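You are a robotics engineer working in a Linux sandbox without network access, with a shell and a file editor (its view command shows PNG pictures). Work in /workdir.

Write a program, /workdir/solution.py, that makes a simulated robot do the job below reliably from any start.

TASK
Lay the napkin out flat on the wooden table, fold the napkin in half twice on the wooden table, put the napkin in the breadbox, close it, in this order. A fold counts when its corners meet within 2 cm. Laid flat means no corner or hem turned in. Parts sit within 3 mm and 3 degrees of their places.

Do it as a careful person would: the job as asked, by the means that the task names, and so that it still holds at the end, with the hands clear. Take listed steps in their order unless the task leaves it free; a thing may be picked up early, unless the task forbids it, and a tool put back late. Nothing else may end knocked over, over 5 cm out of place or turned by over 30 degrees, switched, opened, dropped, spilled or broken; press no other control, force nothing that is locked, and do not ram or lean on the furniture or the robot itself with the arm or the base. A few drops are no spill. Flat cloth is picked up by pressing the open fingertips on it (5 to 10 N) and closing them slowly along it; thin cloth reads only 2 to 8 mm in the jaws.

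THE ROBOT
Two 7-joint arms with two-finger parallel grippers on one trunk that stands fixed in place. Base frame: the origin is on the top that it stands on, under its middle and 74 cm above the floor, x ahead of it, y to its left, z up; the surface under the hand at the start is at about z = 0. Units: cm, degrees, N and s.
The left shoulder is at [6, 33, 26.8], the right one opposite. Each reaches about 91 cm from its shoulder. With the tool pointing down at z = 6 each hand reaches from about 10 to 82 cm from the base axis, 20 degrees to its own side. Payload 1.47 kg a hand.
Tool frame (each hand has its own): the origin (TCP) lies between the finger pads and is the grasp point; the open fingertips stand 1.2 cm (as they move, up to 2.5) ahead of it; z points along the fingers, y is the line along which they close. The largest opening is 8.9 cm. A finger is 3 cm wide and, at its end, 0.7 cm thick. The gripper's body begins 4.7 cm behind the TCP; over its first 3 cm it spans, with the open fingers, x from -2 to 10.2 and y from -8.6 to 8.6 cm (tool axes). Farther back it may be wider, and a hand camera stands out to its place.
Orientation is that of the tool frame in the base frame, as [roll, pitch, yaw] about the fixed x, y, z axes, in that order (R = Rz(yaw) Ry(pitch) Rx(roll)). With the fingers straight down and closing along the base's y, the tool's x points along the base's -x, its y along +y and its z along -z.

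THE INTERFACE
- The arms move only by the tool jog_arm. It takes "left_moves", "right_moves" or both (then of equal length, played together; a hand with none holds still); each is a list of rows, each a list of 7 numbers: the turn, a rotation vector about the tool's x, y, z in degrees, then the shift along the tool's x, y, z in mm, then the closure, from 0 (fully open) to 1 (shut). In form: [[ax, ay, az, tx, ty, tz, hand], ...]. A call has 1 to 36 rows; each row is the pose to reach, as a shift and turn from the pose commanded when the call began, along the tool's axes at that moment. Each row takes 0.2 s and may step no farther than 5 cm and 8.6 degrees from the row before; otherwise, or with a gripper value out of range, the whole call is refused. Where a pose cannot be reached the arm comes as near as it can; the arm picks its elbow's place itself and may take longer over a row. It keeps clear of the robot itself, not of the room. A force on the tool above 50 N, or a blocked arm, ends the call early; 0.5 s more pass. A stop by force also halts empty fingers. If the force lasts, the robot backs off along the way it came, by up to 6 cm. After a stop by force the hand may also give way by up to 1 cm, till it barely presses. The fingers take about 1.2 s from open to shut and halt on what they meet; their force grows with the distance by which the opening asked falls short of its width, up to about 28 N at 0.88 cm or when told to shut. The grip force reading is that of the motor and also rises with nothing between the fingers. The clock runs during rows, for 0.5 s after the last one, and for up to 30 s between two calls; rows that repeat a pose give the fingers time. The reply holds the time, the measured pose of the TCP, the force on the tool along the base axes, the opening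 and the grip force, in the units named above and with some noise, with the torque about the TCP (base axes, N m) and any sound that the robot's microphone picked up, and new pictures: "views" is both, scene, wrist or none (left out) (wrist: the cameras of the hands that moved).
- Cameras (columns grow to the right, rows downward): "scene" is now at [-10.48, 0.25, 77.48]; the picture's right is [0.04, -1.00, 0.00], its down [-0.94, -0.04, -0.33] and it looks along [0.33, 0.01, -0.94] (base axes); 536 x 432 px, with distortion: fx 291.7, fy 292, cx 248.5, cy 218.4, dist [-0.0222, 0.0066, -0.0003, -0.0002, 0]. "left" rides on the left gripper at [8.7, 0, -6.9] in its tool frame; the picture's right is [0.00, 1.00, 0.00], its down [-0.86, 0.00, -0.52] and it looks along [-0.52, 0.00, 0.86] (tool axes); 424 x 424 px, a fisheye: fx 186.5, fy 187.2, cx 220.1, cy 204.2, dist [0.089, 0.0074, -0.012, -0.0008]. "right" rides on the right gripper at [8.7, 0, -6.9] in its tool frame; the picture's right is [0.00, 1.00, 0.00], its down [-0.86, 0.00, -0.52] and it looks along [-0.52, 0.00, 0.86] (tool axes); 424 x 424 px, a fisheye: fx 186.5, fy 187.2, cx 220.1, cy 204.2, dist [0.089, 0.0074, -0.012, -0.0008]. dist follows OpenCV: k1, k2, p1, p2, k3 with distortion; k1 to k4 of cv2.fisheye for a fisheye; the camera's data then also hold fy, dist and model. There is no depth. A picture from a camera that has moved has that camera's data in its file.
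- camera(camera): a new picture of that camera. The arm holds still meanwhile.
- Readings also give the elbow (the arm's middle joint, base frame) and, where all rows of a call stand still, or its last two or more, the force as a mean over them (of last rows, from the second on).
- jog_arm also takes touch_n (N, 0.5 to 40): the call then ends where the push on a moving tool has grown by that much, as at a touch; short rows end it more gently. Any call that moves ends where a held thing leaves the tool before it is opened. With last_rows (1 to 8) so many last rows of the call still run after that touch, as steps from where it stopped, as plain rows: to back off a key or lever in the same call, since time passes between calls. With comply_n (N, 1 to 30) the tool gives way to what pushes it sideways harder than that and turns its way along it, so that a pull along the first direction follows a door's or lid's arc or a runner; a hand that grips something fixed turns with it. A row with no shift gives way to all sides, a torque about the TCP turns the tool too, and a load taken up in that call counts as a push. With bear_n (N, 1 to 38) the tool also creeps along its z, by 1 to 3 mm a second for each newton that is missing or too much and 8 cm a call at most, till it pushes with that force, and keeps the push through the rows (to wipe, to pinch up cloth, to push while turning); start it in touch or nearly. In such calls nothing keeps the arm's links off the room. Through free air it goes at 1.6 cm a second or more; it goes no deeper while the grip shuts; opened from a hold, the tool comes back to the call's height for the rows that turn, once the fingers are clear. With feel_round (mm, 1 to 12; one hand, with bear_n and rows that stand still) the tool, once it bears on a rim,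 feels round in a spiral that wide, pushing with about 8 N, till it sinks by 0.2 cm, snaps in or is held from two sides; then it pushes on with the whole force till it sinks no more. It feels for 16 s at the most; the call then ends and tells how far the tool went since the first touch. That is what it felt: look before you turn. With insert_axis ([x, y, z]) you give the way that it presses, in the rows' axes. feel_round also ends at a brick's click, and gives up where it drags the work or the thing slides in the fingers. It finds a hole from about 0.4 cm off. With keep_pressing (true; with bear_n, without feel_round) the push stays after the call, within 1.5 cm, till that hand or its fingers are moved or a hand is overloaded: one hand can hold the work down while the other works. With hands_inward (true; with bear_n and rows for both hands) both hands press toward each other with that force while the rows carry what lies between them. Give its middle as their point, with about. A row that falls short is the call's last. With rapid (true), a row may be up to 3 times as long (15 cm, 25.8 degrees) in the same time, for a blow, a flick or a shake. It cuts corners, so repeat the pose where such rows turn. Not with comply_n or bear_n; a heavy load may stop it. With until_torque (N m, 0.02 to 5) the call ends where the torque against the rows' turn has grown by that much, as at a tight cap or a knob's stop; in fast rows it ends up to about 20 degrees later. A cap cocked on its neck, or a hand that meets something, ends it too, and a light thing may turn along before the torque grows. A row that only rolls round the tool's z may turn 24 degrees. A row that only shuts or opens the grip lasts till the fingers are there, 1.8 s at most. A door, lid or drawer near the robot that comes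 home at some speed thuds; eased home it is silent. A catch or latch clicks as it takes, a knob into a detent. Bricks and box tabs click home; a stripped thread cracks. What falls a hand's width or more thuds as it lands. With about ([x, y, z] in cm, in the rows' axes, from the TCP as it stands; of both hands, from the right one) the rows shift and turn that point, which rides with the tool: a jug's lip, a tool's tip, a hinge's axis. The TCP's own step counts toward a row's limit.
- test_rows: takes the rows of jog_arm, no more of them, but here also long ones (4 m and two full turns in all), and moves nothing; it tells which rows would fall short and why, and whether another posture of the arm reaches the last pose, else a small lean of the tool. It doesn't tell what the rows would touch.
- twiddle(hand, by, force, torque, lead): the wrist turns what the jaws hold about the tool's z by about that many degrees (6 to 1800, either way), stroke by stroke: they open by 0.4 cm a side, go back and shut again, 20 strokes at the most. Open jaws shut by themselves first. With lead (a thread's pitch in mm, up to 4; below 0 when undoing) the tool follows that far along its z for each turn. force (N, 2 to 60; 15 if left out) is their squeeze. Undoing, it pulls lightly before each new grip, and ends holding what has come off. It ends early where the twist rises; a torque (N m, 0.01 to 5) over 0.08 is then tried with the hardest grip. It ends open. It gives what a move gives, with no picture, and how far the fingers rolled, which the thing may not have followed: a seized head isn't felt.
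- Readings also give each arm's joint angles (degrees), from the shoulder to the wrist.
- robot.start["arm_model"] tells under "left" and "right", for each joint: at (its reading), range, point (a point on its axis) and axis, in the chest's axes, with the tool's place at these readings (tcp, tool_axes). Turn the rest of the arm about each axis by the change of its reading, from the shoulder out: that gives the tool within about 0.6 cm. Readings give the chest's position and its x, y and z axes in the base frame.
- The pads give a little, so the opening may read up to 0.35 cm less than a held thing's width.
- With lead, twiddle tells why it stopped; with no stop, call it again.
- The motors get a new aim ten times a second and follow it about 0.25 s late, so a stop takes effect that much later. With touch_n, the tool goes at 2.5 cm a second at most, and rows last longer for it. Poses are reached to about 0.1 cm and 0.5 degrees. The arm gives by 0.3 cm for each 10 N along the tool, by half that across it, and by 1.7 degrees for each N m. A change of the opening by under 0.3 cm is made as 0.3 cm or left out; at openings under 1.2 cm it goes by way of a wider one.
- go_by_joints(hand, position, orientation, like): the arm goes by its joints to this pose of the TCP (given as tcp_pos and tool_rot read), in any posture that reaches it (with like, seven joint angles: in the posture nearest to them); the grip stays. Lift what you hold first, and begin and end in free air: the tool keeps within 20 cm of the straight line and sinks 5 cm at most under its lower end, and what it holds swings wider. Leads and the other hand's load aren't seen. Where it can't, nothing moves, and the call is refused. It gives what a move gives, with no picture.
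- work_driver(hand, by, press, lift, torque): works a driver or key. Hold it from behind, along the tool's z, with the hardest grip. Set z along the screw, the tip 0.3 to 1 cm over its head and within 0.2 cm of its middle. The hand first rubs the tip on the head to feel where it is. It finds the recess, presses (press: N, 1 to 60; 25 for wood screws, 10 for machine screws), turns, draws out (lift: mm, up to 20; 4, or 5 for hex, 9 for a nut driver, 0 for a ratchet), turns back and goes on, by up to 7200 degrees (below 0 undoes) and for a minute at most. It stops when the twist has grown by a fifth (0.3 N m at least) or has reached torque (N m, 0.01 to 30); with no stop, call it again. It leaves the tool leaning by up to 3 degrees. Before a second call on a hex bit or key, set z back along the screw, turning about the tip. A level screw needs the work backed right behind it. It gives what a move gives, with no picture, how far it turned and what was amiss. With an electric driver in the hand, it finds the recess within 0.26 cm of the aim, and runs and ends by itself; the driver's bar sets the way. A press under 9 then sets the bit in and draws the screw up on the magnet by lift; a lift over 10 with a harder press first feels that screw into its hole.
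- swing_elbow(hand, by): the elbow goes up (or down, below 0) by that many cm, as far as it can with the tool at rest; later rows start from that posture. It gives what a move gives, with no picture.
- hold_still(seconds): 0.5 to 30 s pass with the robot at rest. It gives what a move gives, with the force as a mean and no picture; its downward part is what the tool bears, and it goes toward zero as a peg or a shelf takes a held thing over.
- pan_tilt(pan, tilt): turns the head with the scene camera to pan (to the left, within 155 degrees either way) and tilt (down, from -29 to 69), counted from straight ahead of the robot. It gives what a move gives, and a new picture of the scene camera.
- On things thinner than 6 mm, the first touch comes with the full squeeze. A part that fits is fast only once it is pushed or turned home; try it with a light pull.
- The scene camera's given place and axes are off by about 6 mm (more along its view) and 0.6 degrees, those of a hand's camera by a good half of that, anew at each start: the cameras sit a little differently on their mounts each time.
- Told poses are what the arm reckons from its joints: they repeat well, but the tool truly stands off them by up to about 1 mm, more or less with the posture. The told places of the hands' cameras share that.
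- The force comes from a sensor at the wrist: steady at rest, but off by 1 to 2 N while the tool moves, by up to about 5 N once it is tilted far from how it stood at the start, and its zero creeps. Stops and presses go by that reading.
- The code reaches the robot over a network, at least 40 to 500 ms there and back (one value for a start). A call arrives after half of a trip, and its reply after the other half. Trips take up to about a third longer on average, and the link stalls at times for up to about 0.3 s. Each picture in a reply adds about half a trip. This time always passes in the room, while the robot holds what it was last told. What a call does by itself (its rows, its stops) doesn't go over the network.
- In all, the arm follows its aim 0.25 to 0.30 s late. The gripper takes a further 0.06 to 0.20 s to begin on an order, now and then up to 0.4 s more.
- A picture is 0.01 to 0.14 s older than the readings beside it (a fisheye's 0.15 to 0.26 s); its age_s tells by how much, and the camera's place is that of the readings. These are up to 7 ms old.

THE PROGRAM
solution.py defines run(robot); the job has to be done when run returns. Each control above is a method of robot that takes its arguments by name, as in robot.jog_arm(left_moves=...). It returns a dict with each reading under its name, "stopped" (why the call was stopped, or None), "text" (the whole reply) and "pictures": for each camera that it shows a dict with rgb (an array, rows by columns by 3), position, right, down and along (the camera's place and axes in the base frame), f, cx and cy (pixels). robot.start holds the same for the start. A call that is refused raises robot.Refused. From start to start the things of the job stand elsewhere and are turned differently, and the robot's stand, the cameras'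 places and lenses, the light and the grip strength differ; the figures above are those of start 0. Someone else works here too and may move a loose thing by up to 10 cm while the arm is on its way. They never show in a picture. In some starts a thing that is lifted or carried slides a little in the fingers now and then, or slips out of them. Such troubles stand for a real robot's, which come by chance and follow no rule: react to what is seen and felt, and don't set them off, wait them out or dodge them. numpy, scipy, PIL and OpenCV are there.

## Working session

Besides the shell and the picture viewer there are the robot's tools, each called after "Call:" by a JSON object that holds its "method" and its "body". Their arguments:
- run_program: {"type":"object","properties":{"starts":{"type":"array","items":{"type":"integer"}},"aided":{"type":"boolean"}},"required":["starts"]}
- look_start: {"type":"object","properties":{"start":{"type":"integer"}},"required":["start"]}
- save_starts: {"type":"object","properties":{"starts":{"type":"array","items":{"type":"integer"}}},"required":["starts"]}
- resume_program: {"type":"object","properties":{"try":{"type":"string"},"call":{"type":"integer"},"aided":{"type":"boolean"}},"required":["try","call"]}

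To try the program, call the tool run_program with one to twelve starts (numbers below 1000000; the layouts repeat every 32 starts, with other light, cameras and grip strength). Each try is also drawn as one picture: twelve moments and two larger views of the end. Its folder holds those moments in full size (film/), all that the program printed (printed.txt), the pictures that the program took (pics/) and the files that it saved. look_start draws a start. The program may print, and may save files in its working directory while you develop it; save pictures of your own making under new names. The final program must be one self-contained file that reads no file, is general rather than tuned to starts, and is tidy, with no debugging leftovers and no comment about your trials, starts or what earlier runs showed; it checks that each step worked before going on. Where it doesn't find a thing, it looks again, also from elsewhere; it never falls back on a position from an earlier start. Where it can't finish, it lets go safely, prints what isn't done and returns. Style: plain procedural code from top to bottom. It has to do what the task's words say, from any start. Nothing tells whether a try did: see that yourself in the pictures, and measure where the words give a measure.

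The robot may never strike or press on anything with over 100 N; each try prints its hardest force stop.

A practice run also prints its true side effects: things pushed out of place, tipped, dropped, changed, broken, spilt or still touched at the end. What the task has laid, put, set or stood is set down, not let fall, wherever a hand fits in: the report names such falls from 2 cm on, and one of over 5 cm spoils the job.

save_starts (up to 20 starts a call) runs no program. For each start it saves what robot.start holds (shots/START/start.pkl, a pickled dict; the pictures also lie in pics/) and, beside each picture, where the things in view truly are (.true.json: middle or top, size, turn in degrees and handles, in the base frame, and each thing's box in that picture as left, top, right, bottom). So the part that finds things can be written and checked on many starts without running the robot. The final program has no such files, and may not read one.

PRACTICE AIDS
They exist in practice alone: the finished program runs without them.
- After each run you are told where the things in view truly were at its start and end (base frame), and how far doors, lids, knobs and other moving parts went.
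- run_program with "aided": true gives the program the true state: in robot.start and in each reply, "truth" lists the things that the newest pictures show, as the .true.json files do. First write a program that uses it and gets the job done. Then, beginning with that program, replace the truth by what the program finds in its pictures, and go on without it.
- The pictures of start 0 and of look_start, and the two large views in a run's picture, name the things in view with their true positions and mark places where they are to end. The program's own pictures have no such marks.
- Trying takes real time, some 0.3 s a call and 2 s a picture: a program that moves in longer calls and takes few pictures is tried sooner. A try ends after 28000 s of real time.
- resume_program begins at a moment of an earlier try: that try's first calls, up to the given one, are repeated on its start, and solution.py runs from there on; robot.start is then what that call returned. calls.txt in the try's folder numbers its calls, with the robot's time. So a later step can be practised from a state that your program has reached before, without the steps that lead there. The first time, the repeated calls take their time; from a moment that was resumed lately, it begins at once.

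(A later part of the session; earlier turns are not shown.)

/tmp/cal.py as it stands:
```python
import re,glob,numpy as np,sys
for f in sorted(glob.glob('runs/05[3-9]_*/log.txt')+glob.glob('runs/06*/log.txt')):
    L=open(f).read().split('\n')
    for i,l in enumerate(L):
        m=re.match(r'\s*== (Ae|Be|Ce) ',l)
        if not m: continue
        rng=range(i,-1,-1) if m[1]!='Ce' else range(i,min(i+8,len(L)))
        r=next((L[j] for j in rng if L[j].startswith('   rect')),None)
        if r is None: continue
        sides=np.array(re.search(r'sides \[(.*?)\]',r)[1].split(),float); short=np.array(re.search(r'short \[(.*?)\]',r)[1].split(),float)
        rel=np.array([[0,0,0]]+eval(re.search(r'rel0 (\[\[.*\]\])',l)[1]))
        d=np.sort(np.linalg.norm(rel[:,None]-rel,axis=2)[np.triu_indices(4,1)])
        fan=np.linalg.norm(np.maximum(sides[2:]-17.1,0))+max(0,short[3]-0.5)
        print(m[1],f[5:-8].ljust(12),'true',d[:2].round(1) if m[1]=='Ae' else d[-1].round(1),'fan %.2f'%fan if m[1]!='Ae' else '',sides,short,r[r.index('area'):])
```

```bash
cd /workdir; python /tmp/cal.py | grep 059; grep -E "== (upper|misses|true pinched|regathered|scoop|Bh|Be|Cp|Ch|Cd|Ce)|TROUBLE|STOPPED|SHORT" runs/059_*/log.txt | cut -c1-260
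```

```text
Ae 059_start33  true [2.1 2.3]  [17.  34.2 17.2 34.9] [ 1.  -0.1  0.9  1.4] area 586 dent 1.2
Be 059_start33  true 3.6 fan 2.09 [17.8 17.2 17.9 17.5] [0.4 0.5 0.3 1.7] area 300 dent 1.6
Ce 059_start33  true 3.1 fan 1.78 [17.4 17.2 18.  17.5] [ 0.7  1.2 -0.2  1.3] area 300 dent 1.4
Ae 059_start8   true [0.3 0.5]  [17.2 33.5 16.9 33.9] [ 0.4  0.2 -0.   0.6] area 572 dent 0.7
Be 059_start8   true 2.0 fan 1.48 [17.7 17.3 17.5 18. ] [0.7 0.4 0.6 1. ] area 304 dent 0.7
Ce 059_start8   true 2.8 fan 2.39 [17.4 17.6 17.8 18.3] [0.3 0.1 0.5 1.5] area 312 dent 1.2
runs/059_start0/log.txt:   TROUBLE: the napkin would not lie flat
runs/059_start13/log.txt:   TROUBLE: the napkin would not lie flat
runs/059_start14/log.txt:   TROUBLE: the napkin would not lie flat
runs/059_start15/log.txt:   TROUBLE: the napkin would not lie flat
runs/059_start16/log.txt:   TROUBLE: the napkin would not lie flat
runs/059_start18/log.txt:   TROUBLE: the napkin would not lie flat
runs/059_start21/log.txt:   TROUBLE: the napkin would not lie flat
runs/059_start22/log.txt:   TROUBLE: the napkin would not lie flat
runs/059_start33/log.txt:  == misses [0.05 0.18]
runs/059_start33/log.txt:  == true pinched left w 0.19 off -0.25 long 29.4 k -0.1 | right w 0.19 off +0.31 long 29.6 k -0.6 |
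runs/059_start33/log.txt:  == upper [ 0.01 -0.84]
runs/059_start33/log.txt:  == misses [np.float64(0.02), np.float64(-0.28)]
runs/059_start33/log.txt:  == true pinched w 0.23 0.46 off [-1.19  0.39] along [-0.7 -2.4 -1.9 -3. ] across [-14.7 -13.   13.8  12.3]
runs/059_start33/log.txt:  == Bh call 170 w 0.23 0.42 k0 [65.5 10.5  1.1] rel0 [[1.5, -2.7, 2.8], [0.3, -0.5, 2.9], [0.8, -2.4, 2.8]] top 19.7 max 4.2
runs/059_start33/log.txt:  == Be call 180 w 8.89 8.89 k0 [56.8  7.7  0.1] rel0 [[-2.6, -2.2, 0.4], [-2.3, -1.3, 0.1], [-3.1, -1.8, 0.2]] top 2.2 max 3.6
runs/059_start33/log.txt:  == scoop right False 0.42
runs/059_start33/log.txt:  == scoop left False 0.49
runs/059_start33/log.txt:  == Cp call 199 w 0.49 0.42 k0 [57.   7.4  0.1] rel0 [[-2.7, -2.2, 0.4], [-2.3, -1.3, 0.2], [-3.0, -1.9, 0.2]] top 3.5 max 3.6
runs/059_start33/log.txt:  == Ch call 201 w 0.23 0.34 k0 [ 66.3 -20.2   3.3] rel0 [[-1.1, -3.0, 2.8], [-1.5, -0.3, 0.3], [-1.8, -0.7, 2.6]] top 21.4 max 4.2
runs/059_start33/log.txt:  == Cd call 204 w 0.23 0.46 k0 [ 52.6 -21.5   1.2] rel0 [[-2.6, -1.8, -0.3], [-0.1, -0.5, -0.3], [-2.8, -0.9, -0.4]] top 4.2 max 3.2
runs/059_start33/log.txt:  == Ce call 211 w 8.89 8.89 k0 [ 52.5 -21.5   1.2] rel0 [[-2.5, -1.8, -0.3], [-0.1, -0.5, -0.3], [-2.7, -0.9, -0.4]] top 3.6 max 3.1
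runs/059_start39/log.txt:   TROUBLE: the napkin would not lie flat
runs/059_start56/log.txt:   TROUBLE: the napkin would not lie flat
runs/059_start8/log.txt:  == misses [0.13 0.1 ]
runs/059_start8/log.txt:  == true pinched left w 0.2 off -0.11 long 29.5 k +0.1 | right w 0.2 off +0.05 long 28.7 k -0.4 |
runs/059_start8/log.txt:  == upper [-0.2  -0.24]
runs/059_start8/log.txt:  == misses [np.float64(0.09), np.float64(-0.54)]
runs/059_start8/log.txt:  == true pinched w 0.36 0.32 off [0.67 0.16] along [-2.5 -1.5 -0.8 -1. ] across [-12.8 -13.6  13.9  14.1]
runs/059_start8/log.txt:  == Bh call 159 w 0.32 0.28 k0 [67.5 13.8  4.6] rel0 [[0.7, 1.4, -1.5], [0.1, 2.1, -1.5], [0.0, 2.6, -1.5]] top 20.2 max 3.0
runs/059_start8/log.txt:  == Be call 168 w 8.88 8.84 k0 [54.7 12.3  0.1] rel0 [[1.1, 1.2, 0.2], [0.9, 1.7, 0.1], [0.9, 1.8, 0.0]] top 1.8 max 2.0
runs/059_start8/log.txt:  == scoop right False 1.12
runs/059_start8/log.txt:  == scoop right True 1.04
runs/059_start8/log.txt:  == scoop left False 0.28
runs/059_start8/log.txt:  == Cp call 191 w 0.28 1.04 k0 [55.5 12.8  0.1] rel0 [[1.0, 1.2, 0.2], [0.7, 1.6, 0.1], [0.7, 1.7, 0.0]] top 2.5 max 1.8
runs/059_start8/log.txt:  == Ch call 193 w 0.24 1.04 k0 [ 69.  -16.8   6.1] rel0 [[-3.1, 1.6, -2.6], [-3.7, 1.0, -2.6], [-4.4, 1.3, -2.9]] top 19.9 max 5.4
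runs/059_start8/log.txt:  == Cd call 196 w 0.24 1.04 k0 [ 50.6 -18.3   0.7] rel0 [[1.8, 1.9, 0.2], [1.7, 2.1, 0.1], [1.8, 2.1, 0.0]] top 3.8 max 2.8
runs/059_start8/log.txt:  == Ce call 203 w 6.6 8.84 k0 [ 50.6 -18.3   0.7] rel0 [[1.8, 1.9, 0.2], [1.7, 2.1, 0.1], [1.8, 2.1, 0.0]] top 2.2 max 2.8
```

```bash
cd /workdir; cat dev/main.py | sed -n 1,560p
```

```text
CLOTH, NEAR = 33.6, 23.0
TAIL, RIDGE, SKEW = 0.7, 3.7, 50
BITE, TAUT, SLANT = TAIL + RIDGE, 27.3, 34


HELD_BIAS = np.array([-0.08, 0.1, 0.0])
SIDES = (("left", 1), ("right", -1))
CORNERS = (45, 135, -135, -45)


def at(q, z):
    return np.r_[q[:2], z, q[3:]]


def off(q, xy, dz=0.0):
    return q + np.r_[xy, dz, 0, 0, 0]


def width(h):
    return S["last"][h + "_grip_width"]


def picture(h, tag):
    pic = corrected(note(S["robot"].camera(camera=h))["pictures"][h], S["mount"][h])
    keep(pic, tag)
    return pic


def go(h, pose, grip=None):
    """Through free air to the pose; by the joints if the elbow has wandered or the turn is long."""
    if h == "left" and pose[1] < S["right"][1] + 24 and S["right"][1] > -44:
        rise()
        go("right", P([36, -54], 22, -45), 0)
    for again in (False, True):
        if again or abs(sideways(h)) > 5 or abs(twist(h, pose, pose[3]) - twist(h, S[h], S[h][3])) > 80:
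            swing(h, pose)
        stopped = move({h: [pose, pose]}, 4.5, 8.3, curved=True, grips=None if grip is None else {h: grip})["stopped"]
        if not stopped and np.linalg.norm(S[h][:3] - pose[:3]) < 1.5:
            return raise_elbows([h], 7)
    raise Trouble(f"the {h} hand can't get to {pose[:3].round()}")


def rise(z=14):
    """Lifts the low hands; the right one first comes out from under the left arm."""
    if S["right"][1] > 26:
        move({"right": at(off(S["right"], [3, 22 - S["right"][1]]), max(S["right"][2], 8))})
    low = {h: at(S[h], z) for h in HANDS if S[h][2] < z - 3}
    if low:
        move(low)


def park_right():
    park = P([44, -30], 22, -45)
    if S["right"][1] > -44 and np.abs(S["right"] - park).max() > 1.5:
        go("right", park, 0)


def zone():
    """The free stretch of table between the box and the lid."""
    half = lambda q: SIDE / 2 * np.abs(unit(q[2])).sum()
    return S["box"][1] + half(S["box"]), S["lid"][1] - half(S["lid"])


def update_things(view):
    for name, top in (("box", RIM), ("lid", PLATE)):
        if np.linalg.norm(view["eye"][:2] - S[name][:2]) < 48:
            score, place = find_square(view, top, S[name])
            if score > 0.27:
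                if np.linalg.norm(place[:2] - S[name][:2]) > 2:
                    log("   MOVED", name, S[name].round(1), place.round(1), round(score, 2))
                S[name] = place


def look(tag, xy=None, z=27, cam=0):
    rise()
    park_right()
    go("left", P([37, zone()[0] + 20] if xy is None else xy, z, cam), 0)
    view = top_view(picture("left", tag), 0.4)
    show(tag); nap()
    return view


def survey_table():
    S["mount"] = {}
    move({"left": shifted("left", dz=0.2), "right": P([36, -16], 28, 150)}, grips={"left": 0, "right": 0})
    swing("right", P([34, -26], 24, -20))
    swing("left", P([40, 2], 30, 0))
    for h in HANDS:
        pic = snap(h, "mount")
        error, quality = mount_error(pic)
        log("mount", h, error.round(2), round(quality, 2))
        S["mount"][h] = error if quality > 0.25 else np.zeros(3)
    for y in (2, 50, 25, 65, -15):
        go("left", P([40, y], 30, 0))
        view = top_view(picture("left", "zone"), 0)
        for near in ([40, y - 16], [40, y + 6]):
            place = find_square(view, 3, find_square(view, 3, near)[1])[1]
            name = "lid" if find_knob(view, place, 7)[0] > 0.3 else "box"
            score, place = find_square(view, PLATE if name == "lid" else RIM, place)
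            log("  square", name, round(score, 2), place.round(1))
            if score > 0.35 and name not in S:
                S[name] = place
        if "edge" not in S and "box" in S and far_edge(view, S["box"][1] + 17, S["box"][1] + 42):
            S["edge"] = far_edge(view, S["box"][1] + 17, S["box"][1] + 42) - 0.8
        if cloth_mask(view).any():
            S["seen"] = outline(cloth_mask(view)).mean(0)
        if all(k in S for k in ("box", "lid", "edge")):
            log("  table", S["box"], S["lid"], S["edge"]); lid_truth()
            return
    raise Trouble("the box, its lid or the table's edge was not found")


def over(xy):
    """Where the left hand best looks down on a place from."""
    out = np.asarray(xy) - BASE["left"]
    if xy[1] > 42 and xy[0] < 28:
        return BASE["left"] + unit(min(angle(out), 85) - 5) * max(31, np.linalg.norm(out)), 22, min(angle(out), 85) + 65
    return np.array([np.clip(xy[0], 36, 45), max(xy[1], -20)]), 27, 0


def find_napkin(tag):
    """The rim of the napkin, from a view that shows as much of it as can be had."""
    best = None
    for place in (S.pop("seen", None), None, np.array([12.0, 58.0]), np.array([34.0, -10.0]), np.array([40.0, 55.0])):
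        for _ in range(2):
            view = look(tag, *(() if place is None else over(place)))
            update_things(view)
            mask = cloth_mask(view)
            if mask.sum() * RES**2 < 25:
                break
            rim = survey(view, mask)
            if best is None or rim["seen"].mean() > best["seen"].mean():
                best = rim
            if rim["seen"].mean() > 0.93:
                return rim
            place = (rim["rim"].min(0) + rim["rim"].max(0)) / 2
        if best is not None:
            return best
    raise Trouble("the napkin is not in sight")


def surface(xy):
    """Height of what lies under a fingertip here, or None where a finger can't press."""
    for name, inner, top in (("box", SIDE / 2 - 3, 0.6), ("lid", SIDE / 2 + 1, PLATE)):
        d = np.abs(np.array([unit(S[name][2]), unit(S[name][2] + 90)]) @ (xy - S[name][:2])).max()
        if d < inner:
            return None if name == "lid" and d < 5 else top
        if name == "box" and d < SIDE / 2 + 2:
            return None
    return None if xy[0] > S["edge"] + 0.3 else 0.0


def can_pinch(h, tip, out):
    xy = tip - BITE * unit(out)
    heights = [surface(xy), surface(tip - unit(out) * TAIL)]
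    clear = np.linalg.norm(xy) > 14 and (np.linalg.norm(xy - BASE["right"]) > 20 if h == "left" else xy[1] < 27)
    return None not in heights and heights[0] == heights[1] and 19.5 < np.linalg.norm(xy - BASE[h]) < 73 and clear


def hold(h, xy, z, cam):
    """Like air, within the wrist's range; a hand leans away from its own base when close to it, the right one also from the left arm."""
    roll = twist(h, S[h], S[h][3]) + wrap(twist(h, xy, cam) - twist(h, S[h], S[h][3]))
    out = xy - BASE[h]
    pose = air(h, xy, z, angle(out) + np.clip(roll, -162, 162))
    pose[4:] += unit(angle(out)) * 2.4 * max(0, NEAR - np.hypot(np.linalg.norm(out), z - 3))
    if h == "right" and xy[0] < 36:
        pose[5] = min(pose[5], -np.clip(xy[1] - 26, 0, 10))
    return pose


def level(h, xy, cam):
    """The lean that a hand needs to get down here, laid along its camera's bearing so that both fingertips stay level."""
    out = xy - BASE[h]
    lean = air(h, xy, 3, cam)[4:] + unit(angle(out)) * 2.4 * max(0, NEAR - np.linalg.norm(out))
    share = lean @ unit(cam) / (np.linalg.norm(lean) + 1e-9)
    return unit(cam) * np.linalg.norm(lean) * share / max(share**2, 0.4)


def give_way(h, cam, gap):
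    """The lean by which the right hand keeps its wrist off the left one's when they work close together."""
    return unit(cam) * 8.5 * (gap < 16 and h == "right")


def descend(poses):
    move({h: at(q, 7.5) for h, q in poses.items()})
    move(poses, 1.0, touch_n=10)
    if any(np.linalg.norm(S[h][:3] - q[:3]) > 1.2 for h, q in poses.items()):
        show("short", *poses)
        raise Trouble("a hand could not get down to the napkin")


def reach_over(spots, opening, rolls=None):
    """Brings each hand over its spot, given with its camera's bearing, and gives the poses that are just above the cloth."""
    gap = np.linalg.norm(spots["left"][0] - spots["right"][0]) if len(spots) == 2 else np.inf
    poses = {h: P(xy, (surface(xy) or 0) + 3.2, cam, level(h, xy, cam) + give_way(h, cam, gap) + (rolls[h] if rolls else 0)) for h, (xy, cam) in spots.items()}
    rise(11)
    for h in HANDS:
        if h in poses:
            out = spots[h][0] - BASE[h]
            if h == "right" and angle(spots["left"][0] - BASE[h]) < angle(out):
                go(h, P(BASE[h] + unit(angle(out) - 12) * max(25, np.linalg.norm(out) - 14), 11, spots[h][1]), closure(opening))
            go(h, at(poses[h], 11), closure(opening))
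    return poses


def press(hands, opening):
    """Presses the open fingertips down and rolls each hand until both of its fingers bear."""
    rest, half = S["last"], opening / 2 + 0.35
    roll, gain = dict.fromkeys(hands, 0.0), dict.fromkeys(hands, 2.8)
    for rows in (6, 3, 3, 3, 3):
        r = play({h: [S[h] + np.r_[0, 0, 0, 0, roll[h] * unit(S[h][3] + 90)]] * rows for h in hands}, bear_n=8)
        shares = {}
        for h in hands:
            f, m = (np.subtract(r[h + key], rest[h + key]) for key in ("_force", "_moment"))
            shares[h] = (100 * np.array([-m[1], m[0]]) - 2.3 * f[:2]) @ unit(S[h][3] + 90) / max(f[2], 3) / half
            gain[h] /= 2 if shares[h] * roll[h] > 0.1 else 1
            roll[h] = -gain[h] / half * np.clip(shares[h], -1, 1)
        log("     press", *(f"{h} {shares[h]:.2f} z {S[h][2]:.2f}" for h in hands))
        if max(map(abs, shares.values())) < 0.45:
            break


def gather(drifts, start, end=0.0, roll=(0.0, 0.0)):
    """Closes the pressed fingers along the cloth, or opens them; each hand drifts so far for each cm that it closes, and rolls this way to keep a finger that is off the cloth down on the table."""
    for _ in range(3):
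        widths = np.r_[np.linspace(start, end, int(abs(start - end) / 0.5) + 2)[1:], end]
        leans = np.outer(np.minimum(11 / (widths + 0.7), 6) - min(11 / (start + 0.7), 6), roll)
        paths = {h: [S[h] + np.r_[drift * (start - w) + 0.042 * lean, 0, 0, lean] for w, lean in zip(widths, leans)] for h, drift in drifts.items()}
        if not play(paths, {h: [closure(w) for w in widths] for h in drifts}, bear_n=8)["stopped"]:
            break
        start = min(map(width, drifts))
    show("gathered", *drifts)


def pinch(tips, ridge=RIDGE, tail=TAIL):
    """tips: for each hand, a tip of the cloth, the bearing in which it points, and the bearing of the hand's camera. The outer finger presses on the tip and draws it to the inner one. A hand that comes up with less than two layers bites deeper."""
    outs = {h: unit(tips[h][1]) for h in tips}
    poses = reach_over({h: (xy - outs[h] * (tail + ridge / 2), cam) for h, (xy, _, cam) in tips.items()}, ridge)
    descend(poses)
    empty = list(tips)
    for tries in range(3):
        opening = ridge + 0.9 * tries
        if tries:
            move({h: [shifted(h, dz=1.5)] for h in empty})
            let_go(empty, opening)
            move({h: off(poses[h], -outs[h] * (0.5 + 1.3 * tries), 0.4) for h in empty}, 1.0)
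        press(empty, opening)
        gather({h: -0.45 * outs[h] for h in empty}, opening)
        S["out"].update({h: tips[h][1] - S[h][3] for h in empty})
        empty = [h for h in tips if width(h) < 0.135]
        if not empty:
            return
        log("   EMPTY", empty)
    nap()
    raise Trouble("a pinch came up empty")


def outward(h):
    """The bearing of the tip that this hand holds."""
    return S[h][3] + S["out"][h]


def carry(goals, step=4.0, **kw):
    r = move(goals, step, **kw)
    if (r["stopped"] and "touch_n" not in kw) or any(width(h) < 0.05 for h in goals):
        show("lost", *goals)
        raise Trouble("the napkin was lost or a hand was stopped")


def let_go(hands, opening=3.0):
    play({h: [S[h]] for h in hands}, grips={h: closure(opening) for h in hands})


def unpinch(hands, opening=RIDGE + 1.2):
    """The pinch in reverse: presses the fingertips down, the outer one the harder, and draws the ridge flat."""
    move({h: np.r_[S[h][:4], level(h, S[h][:2], S[h][3]) + give_way(h, S[h][3], span()[2]) + 1.2 * unit(outward(h))] for h in hands})
    play({h: [S[h]] * 5 for h in hands}, bear_n=4)
    widths = [0, *np.linspace(0, opening, 9)[1:], opening]
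    play({h: [off(S[h], unit(outward(h)) * w * 0.47) for w in widths] for h in hands}, {h: [closure(w) for w in widths] for h in hands}, bear_n=4)
    show("unpinched", *hands)
    move({h: shifted(h, dz=9) for h in hands}, step=2.5)


def recover():
    """Sets down whatever is still held and opens the hands."""
    try:
        set_down()
    except Trouble:
        pass
    let_go(HANDS)


def set_down():
    held = [h for h in HANDS if S["grip"][h] > 0.97 and width(h) > 0.1]
    if any(S[h][2] > 7 for h in held):
        h = held[0]
        let_go([other for other in HANDS if other != h])
        if h == "left":
            move({"right": shifted("right", dy=-8, dz=max(0, 14 - S["right"][2]))})
            park_right()
            draw_in()
        else:
            move({"left": shifted("left", dy=8, dz=max(0, 14 - S["left"][2]))})
            go("left", P([42, zone()[0] + 52], 24, 0))
            y, cam = zone()[0] + 14, S[h][3]
            move({h: [air(h, [S["edge"] + dx, y], z, cam) for dx, z in ((-14, 42), (3, 38), (3, 26), (-8, 15), (-36, 4.5))]})
    elif held and max(S[h][2] for h in held) < 3.6:
        unpinch(held)


def cam_for(h, tip, out):
    """The camera's bearing for a pinch: the one that keeps it ahead of the hands in the carry, if the wrist allows."""
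    cam = out - 90 * dict(SIDES)[h]
    return cam if abs(twist(h, tip, cam)) < 150 else cam + 180


def lift(z):
    """The left hand's way up with what it holds, clear of its own shoulder."""
    q = S["left"]
    out = q[:2] - BASE["left"]
    return [at(q, min(q[2] + 10, z)), air("left", BASE["left"] + unit(angle(out)) * np.clip(np.linalg.norm(out), 34, 45), z, q[3])]


def draw_in():
    """Hangs what the left hand holds over the table's far edge and draws it in, so that its lowest corner comes to lie free."""
    h, y0 = "left", zone()[0]
    start, end = np.array([S["edge"] + 4, y0 + 36]), np.array([S["edge"] - 37, y0 + 5.5])
    carry({h: lift(47) + [air(h, start, 45, 10)]}, 4.5, curved=True)
    carry({h: [air(h, start + (end - start) * t, z, 10 - 50 * t) for t, z in ((0, 28), (0.25, 17), (0.6, 9), (1, 4.5))]}, 4)
    S["used"] = S["used"][:1] + [end]


def drape(tip, out):
    pinch({"left": (tip, out, cam_for("left", tip, out))}, 4.6, 1.2)
    S["used"] = [tip]
    draw_in()
    let_go(["left"])


def abreast(mid, z, line, gap, cams):
    """Both hands on a line of this bearing from the right one to the left one."""
    return {h: hold(h, mid + side * unit(line) * gap / 2, z, cams[h]) + np.r_[0, 0, 0, 0, give_way(h, cams[h], gap)] for h, side in (("left", 1), ("right", -1))}


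def together(*stages):
    return {h: [s[h] for s in stages] for h in HANDS}


def line_of(right, left):
    return 90 + wrap(angle(left[:2] - right[:2]) - 90)


def span():
    """The middle between the hands, the bearing from the right one to the left one, and their distance."""
    return (S["left"][:2] + S["right"][:2]) / 2, line_of(S["right"], S["left"]), np.linalg.norm(S["left"][:2] - S["right"][:2])


def middle():
    """Where the napkin is laid out: along the far edge, with all its corners in reach."""
    return np.array([S["edge"] - 17.8, max(zone()[0] + 20, min(33, 33 - 1.6 * (S["edge"] - 54.3)))])


def spread(side, skew, widest):
    """Hangs the napkin between the hands, draws it taut up to the widest gap, and lays it out: toward the far edge (side 1) or from over it (side -1). skew: the bearing of the held tips from the held edge's outer side."""
    mid, line, gap = span()
    turns = {h: wrap(90 - 90 * side + side * s * skew - outward(h)) for h, s in SIDES}
    cams = {h: S[h][3] for h in HANDS}
    stage = lambda xy, z, t, slack=0.4: abreast(np.array(xy), z, line + (90 - line) * t, gap - slack, {h: cams[h] + turns[h] * t for h in HANDS})
    centre = middle()
    centre[1] = max(centre[1], zone()[0] + 5 + max(gap, widest) / 2)
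    first = mid + 10 * side * unit(line + 90)
    first[0] = np.clip(first[0], 28, 46)
    high = np.array([S["edge"] - (24 if side > 0 else 12), centre[1]])
    carry(together(stage(mid, 7, 0), stage(first, 23, 0.5), stage(high, 35, 1)), 3)
    raise_elbows(HANDS)
    if widest > gap + 0.5:
        r = move(stage(high, 35, 1, gap - widest), 0.25, touch_n=2.5)
        log("   stretch", round(gap, 1), "to", round(span()[2], 1), "of", round(widest, 1), bool(r["stopped"])); show("taut", *HANDS)
        gap = span()[2] - 0.6 * bool(r["stopped"])
    end = centre + [side * (CLOTH / 2 - BITE * unit(skew)[0]), max(0, 13 - gap / 2)]
    end[0] = max(end[0], 22)
    hang = np.array([max(21.5, end[0] - 32) if side > 0 else S["edge"] + 3, end[1]])
    carry(together(stage(hang, 36, 1), stage(hang, 36, 1)), 3)
    path = ((0, 34.5), (0.08, 32.5), (0.22, 29.5), (0.53, 20), (0.84, 9)) if side > 0 else ((0, 25), (0.22, 17), (0.7, 8))
    carry(together(*[stage(hang + (end - hang) * t, z, 1) for t, z in path], stage(end - [1.3 * side, 0], 5, 1, 0.2), stage(end, 3.4, 1, 0)), 3)
    show("down", *HANDS)
    unpinch(HANDS)


def corner_near(rim, guess, out, span=7.0):
    """Where the two edges that leave a corner meet, or None if they aren't seen."""
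    normals, levels = [], []
    for side in (1, -1):
        t, n = unit(out + 180 + 45 * side), unit(out - 45 * side)
        s, d = (rim - guess) @ t, (rim - guess) @ n
        near = (s > 2.5) & (s < span) & (np.abs(d) < np.minimum(s - 0.5, 3.5))
        if near.sum() < 10:
            return None
        normals.append(n)
        levels.append(guess @ n + np.median(d[near]))
    return np.linalg.solve(normals, levels)


def sides_of(corners):
    c = np.array([corners[out] for out in CORNERS])
    return np.linalg.norm(c - np.roll(c, -1, 0), axis=1)


def rectangle(rim):
    """The corners of a roughly oblong rim by their bearings, its yaw, its four sides, and how far each corner's tip falls short."""
    if len(rim) < 100:
        raise Trouble("the napkin is not in sight")
    box = cv2.boxPoints(cv2.minAreaRect(rim.astype(np.float32))).astype(float)
    yaw = wrap(angle(box[1] - box[0]), 90)
    corners, short = {}, {}
    for out in CORNERS:
        c = box[np.argmax(box @ unit(out + yaw))]
        for _ in range(2):
            better = corner_near(rim, c, out + yaw, 9)
            c = c if better is None else better
        corners[out], short[out] = c, c @ unit(out + yaw) - (rim @ unit(out + yaw)).max()
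    c, sides = np.array(list(corners.values())), sides_of(corners)
    area = cv2.contourArea(rim.astype(np.float32))
    dent = max(cv2.pointPolygonTest(c.astype(np.float32), tuple(map(float, p)), True) for p in rim[::3])
    log("   rect", {k: v.round(1).tolist() for k, v in corners.items()}, "yaw", round(yaw), "sides", sides.round(1), "short", np.round(list(short.values()), 1), "area", round(area), "dent", round(dent, 1))
    return {"corners": corners, "yaw": yaw, "sides": sides, "short": short, "area": area, "dent": dent}


def nearly_open(r):
    return 29 < r["sides"].min() and r["sides"].max() < 38 and r["area"] > 1020


def lies_open(r):
    """Whether it is open but for pleats; a hem that is turned in shortens two opposite sides."""
    sides = r["sides"]
    return sides.min() > 31 and np.maximum(sides[:2], sides[2:]).min() > 32.8 and r["area"] > 1080 and r["dent"] < 2.1 and max(r["short"].values()) < 1.7


def lies_well(r):
    """Whether the hands can get at it for the first fold."""
    c = r["corners"]
    return abs(r["yaw"]) < 15 and all(can_pinch(h, c[out * s], out * s + r["yaw"]) for h, s in SIDES for out in (45, 135))


def corner_close(corner, out):
    """A corner as seen from straight above and near, how far its tip falls short of it, and how short or blunt the tip is."""
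    go("left", P(corner - 8 * unit(out), 12, out), 0)
    rim = outline(cloth_mask(top_view(picture("left", f"c{out:.0f}"), 0.1)))
    for _ in range(2):
        better = corner_near(rim, corner, out, 8)
        if better is None or np.linalg.norm(rim - better, axis=1).min() > 6:
            return corner, 3.0, 3.0
        corner = better
    near = rim[np.linalg.norm(rim - corner, axis=1) < 7]
    short = (corner - near) @ unit(out)
    blunt = np.ptp(near[short < short.min() + 0.4] @ unit(out + 90))
    log("     corner", round(out), "short %.2f blunt %.2f" % (short.min(), blunt))
    return corner, short.min(), max(short.min(), blunt - 1.05)


def stroke(corner, out):
    """Pins a corner with one finger and strokes its curled tip flat with the other."""
    h, spot = "left", corner - 4.2 * unit(out)
    descend(reach_over({h: (spot, cam_for(h, spot, out))}, 1.2, {h: -1.5 * unit(out)}))
    widths = [1.2] * 5 + [2, 3, 4, 5, 6, 6]
    play({h: [off(S[h], unit(out) * (w - 1.2) / 2) for w in widths]}, grips={h: [closure(w) for w in widths]}, bear_n=3)
    show("stroked", h)
    move({h: shifted(h, dz=7)}, 3.5)


def inspect(r):
    """The rectangle again, with each corner looked at closely and stroked if it is curled, and the flaw that is left at each."""
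    corners, short, flaws = {}, {}, {}
    for c in (135, 45, -45, -135):
        corners[c], short[c], flaws[c] = corner_close(r["corners"][c], c + r["yaw"])
        if 0.8 < flaws[c] < 2.0:
            log("   curled", c, round(flaws[c], 2)); nap()
            stroke(corners[c], c + r["yaw"])
            corners[c], short[c], flaws[c] = corner_close(corners[c], c + r["yaw"])
    log("   close", {k: v.round(1).tolist() for k, v in corners.items()}, "flaws", np.round(list(flaws.values()), 2), "sides", sides_of(corners).round(1), "diag", np.round([np.linalg.norm(corners[c] - corners[c - 180]) - short[c] - short[c - 180] for c in (45, 135)], 2)); nap()
    return {**r, "corners": corners, "short": short, "sides": sides_of(corners)}, flaws


def diagonals(r):
    """The tips of the corners, and the two diagonals between them, the shorter first, each with the bearing of its left end."""
    c = {out: xy - r["short"][out] * unit(out + r["yaw"]) for out, xy in r["corners"].items()}
    return c, *sorted((np.linalg.norm(c[a] - c[a - 180]), a) for a in (45, 135))


def square_up(r):
    """Pulls the shorter diagonal out to its length, or the folds' corners would pass each other by."""
    c, (least, a), (most, _) = diagonals(r)
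    outs = {"left": angle(c[a] - c[a - 180]), "right": angle(c[a - 180] - c[a])}
    spots = {h: c[end] - 4.0 * unit(outs[h]) for h, end in (("left", a), ("right", a - 180))}
    descend(reach_over({h: (spots[h], cam_for(h, spots[h], outs[h])) for h in HANDS}, 0.4))
    play({h: [S[h]] * 5 for h in HANDS}, bear_n=4)
    pull = np.linspace(0, (np.clip(most - 0.2, 46.9, 47.4) - least) / 2 + 0.25, 7)[[1, 2, 3, 4, 5, 6, 6, 6]]
    play({h: [off(S[h], unit(outs[h]) * t) for t in pull] for h in HANDS}, bear_n=4)
    show("pulled", *HANDS)
    move({h: shifted(h, dz=6) for h in HANDS}, 2.5)


def open_hem(r, turned):
    """The hem by which to draw an open napkin in. The table's edge combs the two trailing corners out; taking the right hem brings each corner round to them in turn."""
    doubtful = turned + [c for i, c in enumerate(CORNERS) if r["sides"][[i - 1, i]].max() < CLOTH - 0.5]
    for face in (180, -90) if -45 in doubtful and -135 not in doubtful else (-90, 180):
        pair = {}
        for h, s in SIDES:
            c = wrap(face - 45 * s)
            pair[h] = (r["corners"][c] - unit(c + r["yaw"]) * np.clip(r["short"][c] - 0.6, 0, 6), face + r["yaw"] - s * SKEW)
        if all(can_pinch(h, *pair[h]) for h in HANDS) and line_of(pair["right"][0], pair["left"][0]) < 197:
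            return pair


def assign(a, b):
    """The ways in which the two hands can take these two tips, each with the side to which the edge from a to b then faces."""
    for (right, left), side in (((a, b), 1), ((b, a), -1)):
        line = line_of(right[0], left[0])
        if -20 < line < 197 and can_pinch("right", *right) and can_pinch("left", *left):
            yield {"right": right, "left": left}, side, abs(line - 90)


def best_hem(sv):
    """The best hem on the rim that the two hands can take: its score, their tips with the bearings for the pinches, and the side to which it faces."""
    o, n = sv["rim"], len(sv["rim"])
    ends = tips(sv, 35)
    best = (0, None, 0)
    for a in ends:
        for b in ends:
            i, j = a["i"], b["i"]
            run = np.arange(i, i + (j - i) % n) % n
            length, chord = 0.2 * len(run), np.linalg.norm(o[j] - o[i])
            if not 23 < chord < 35.5 or length > min(chord / 0.86, 38):
                continue
            share = sv["hem"][run[10:-10]].mean()
            score, grips = share - 0.04 * abs(chord - 33), []
            for t, way in ((a, 1), (b, -1)):
                along = angle(o[(t["i"] + 40 * way) % n] - o[(t["i"] + 8 * way) % n])
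                diagonal = along + 180 + way * 45
                tip = corner_near(o, t["at"] + 0.5 * unit(diagonal), diagonal)
                short = 2.0 if tip is None else (tip - t["at"]) @ unit(diagonal)
                square = abs(short - 0.5) < 0.6 and t["bend"] < 105
                score += min(t["runs"][way > 0], 8) / 60 - 0.1 * np.clip(short - 0.8, 0, 1.5)
                grips.append((tip, along + 180 + way * (90 - SKEW)) if square else (t["at"] - 0.8 * unit(t["out"]), t["out"]))
            log("   hem?", o[i].round(1), o[j].round(1), round(chord, 1), round(share, 2), round(score, 2))
            for pair, side, turn in assign(*grips):
                merit = score - 0.0007 * turn - 0.06 * side - 0.08 * (side == S.get("side"))
                if share > 0.6 and merit > best[0]:
                    best = (merit, pair, side)
    return best


def long_way(sv):
    """The two ends of a napkin that lies drawn out along its diagonal, one of them a little way along a hem, so that the two flaps between them are unlike."""
    o, n = sv["rim"], len(sv["rim"])
    far = np.linalg.norm(o[::3, None] - o[::3], axis=2)
    if far.max() < 36:
        return None
```

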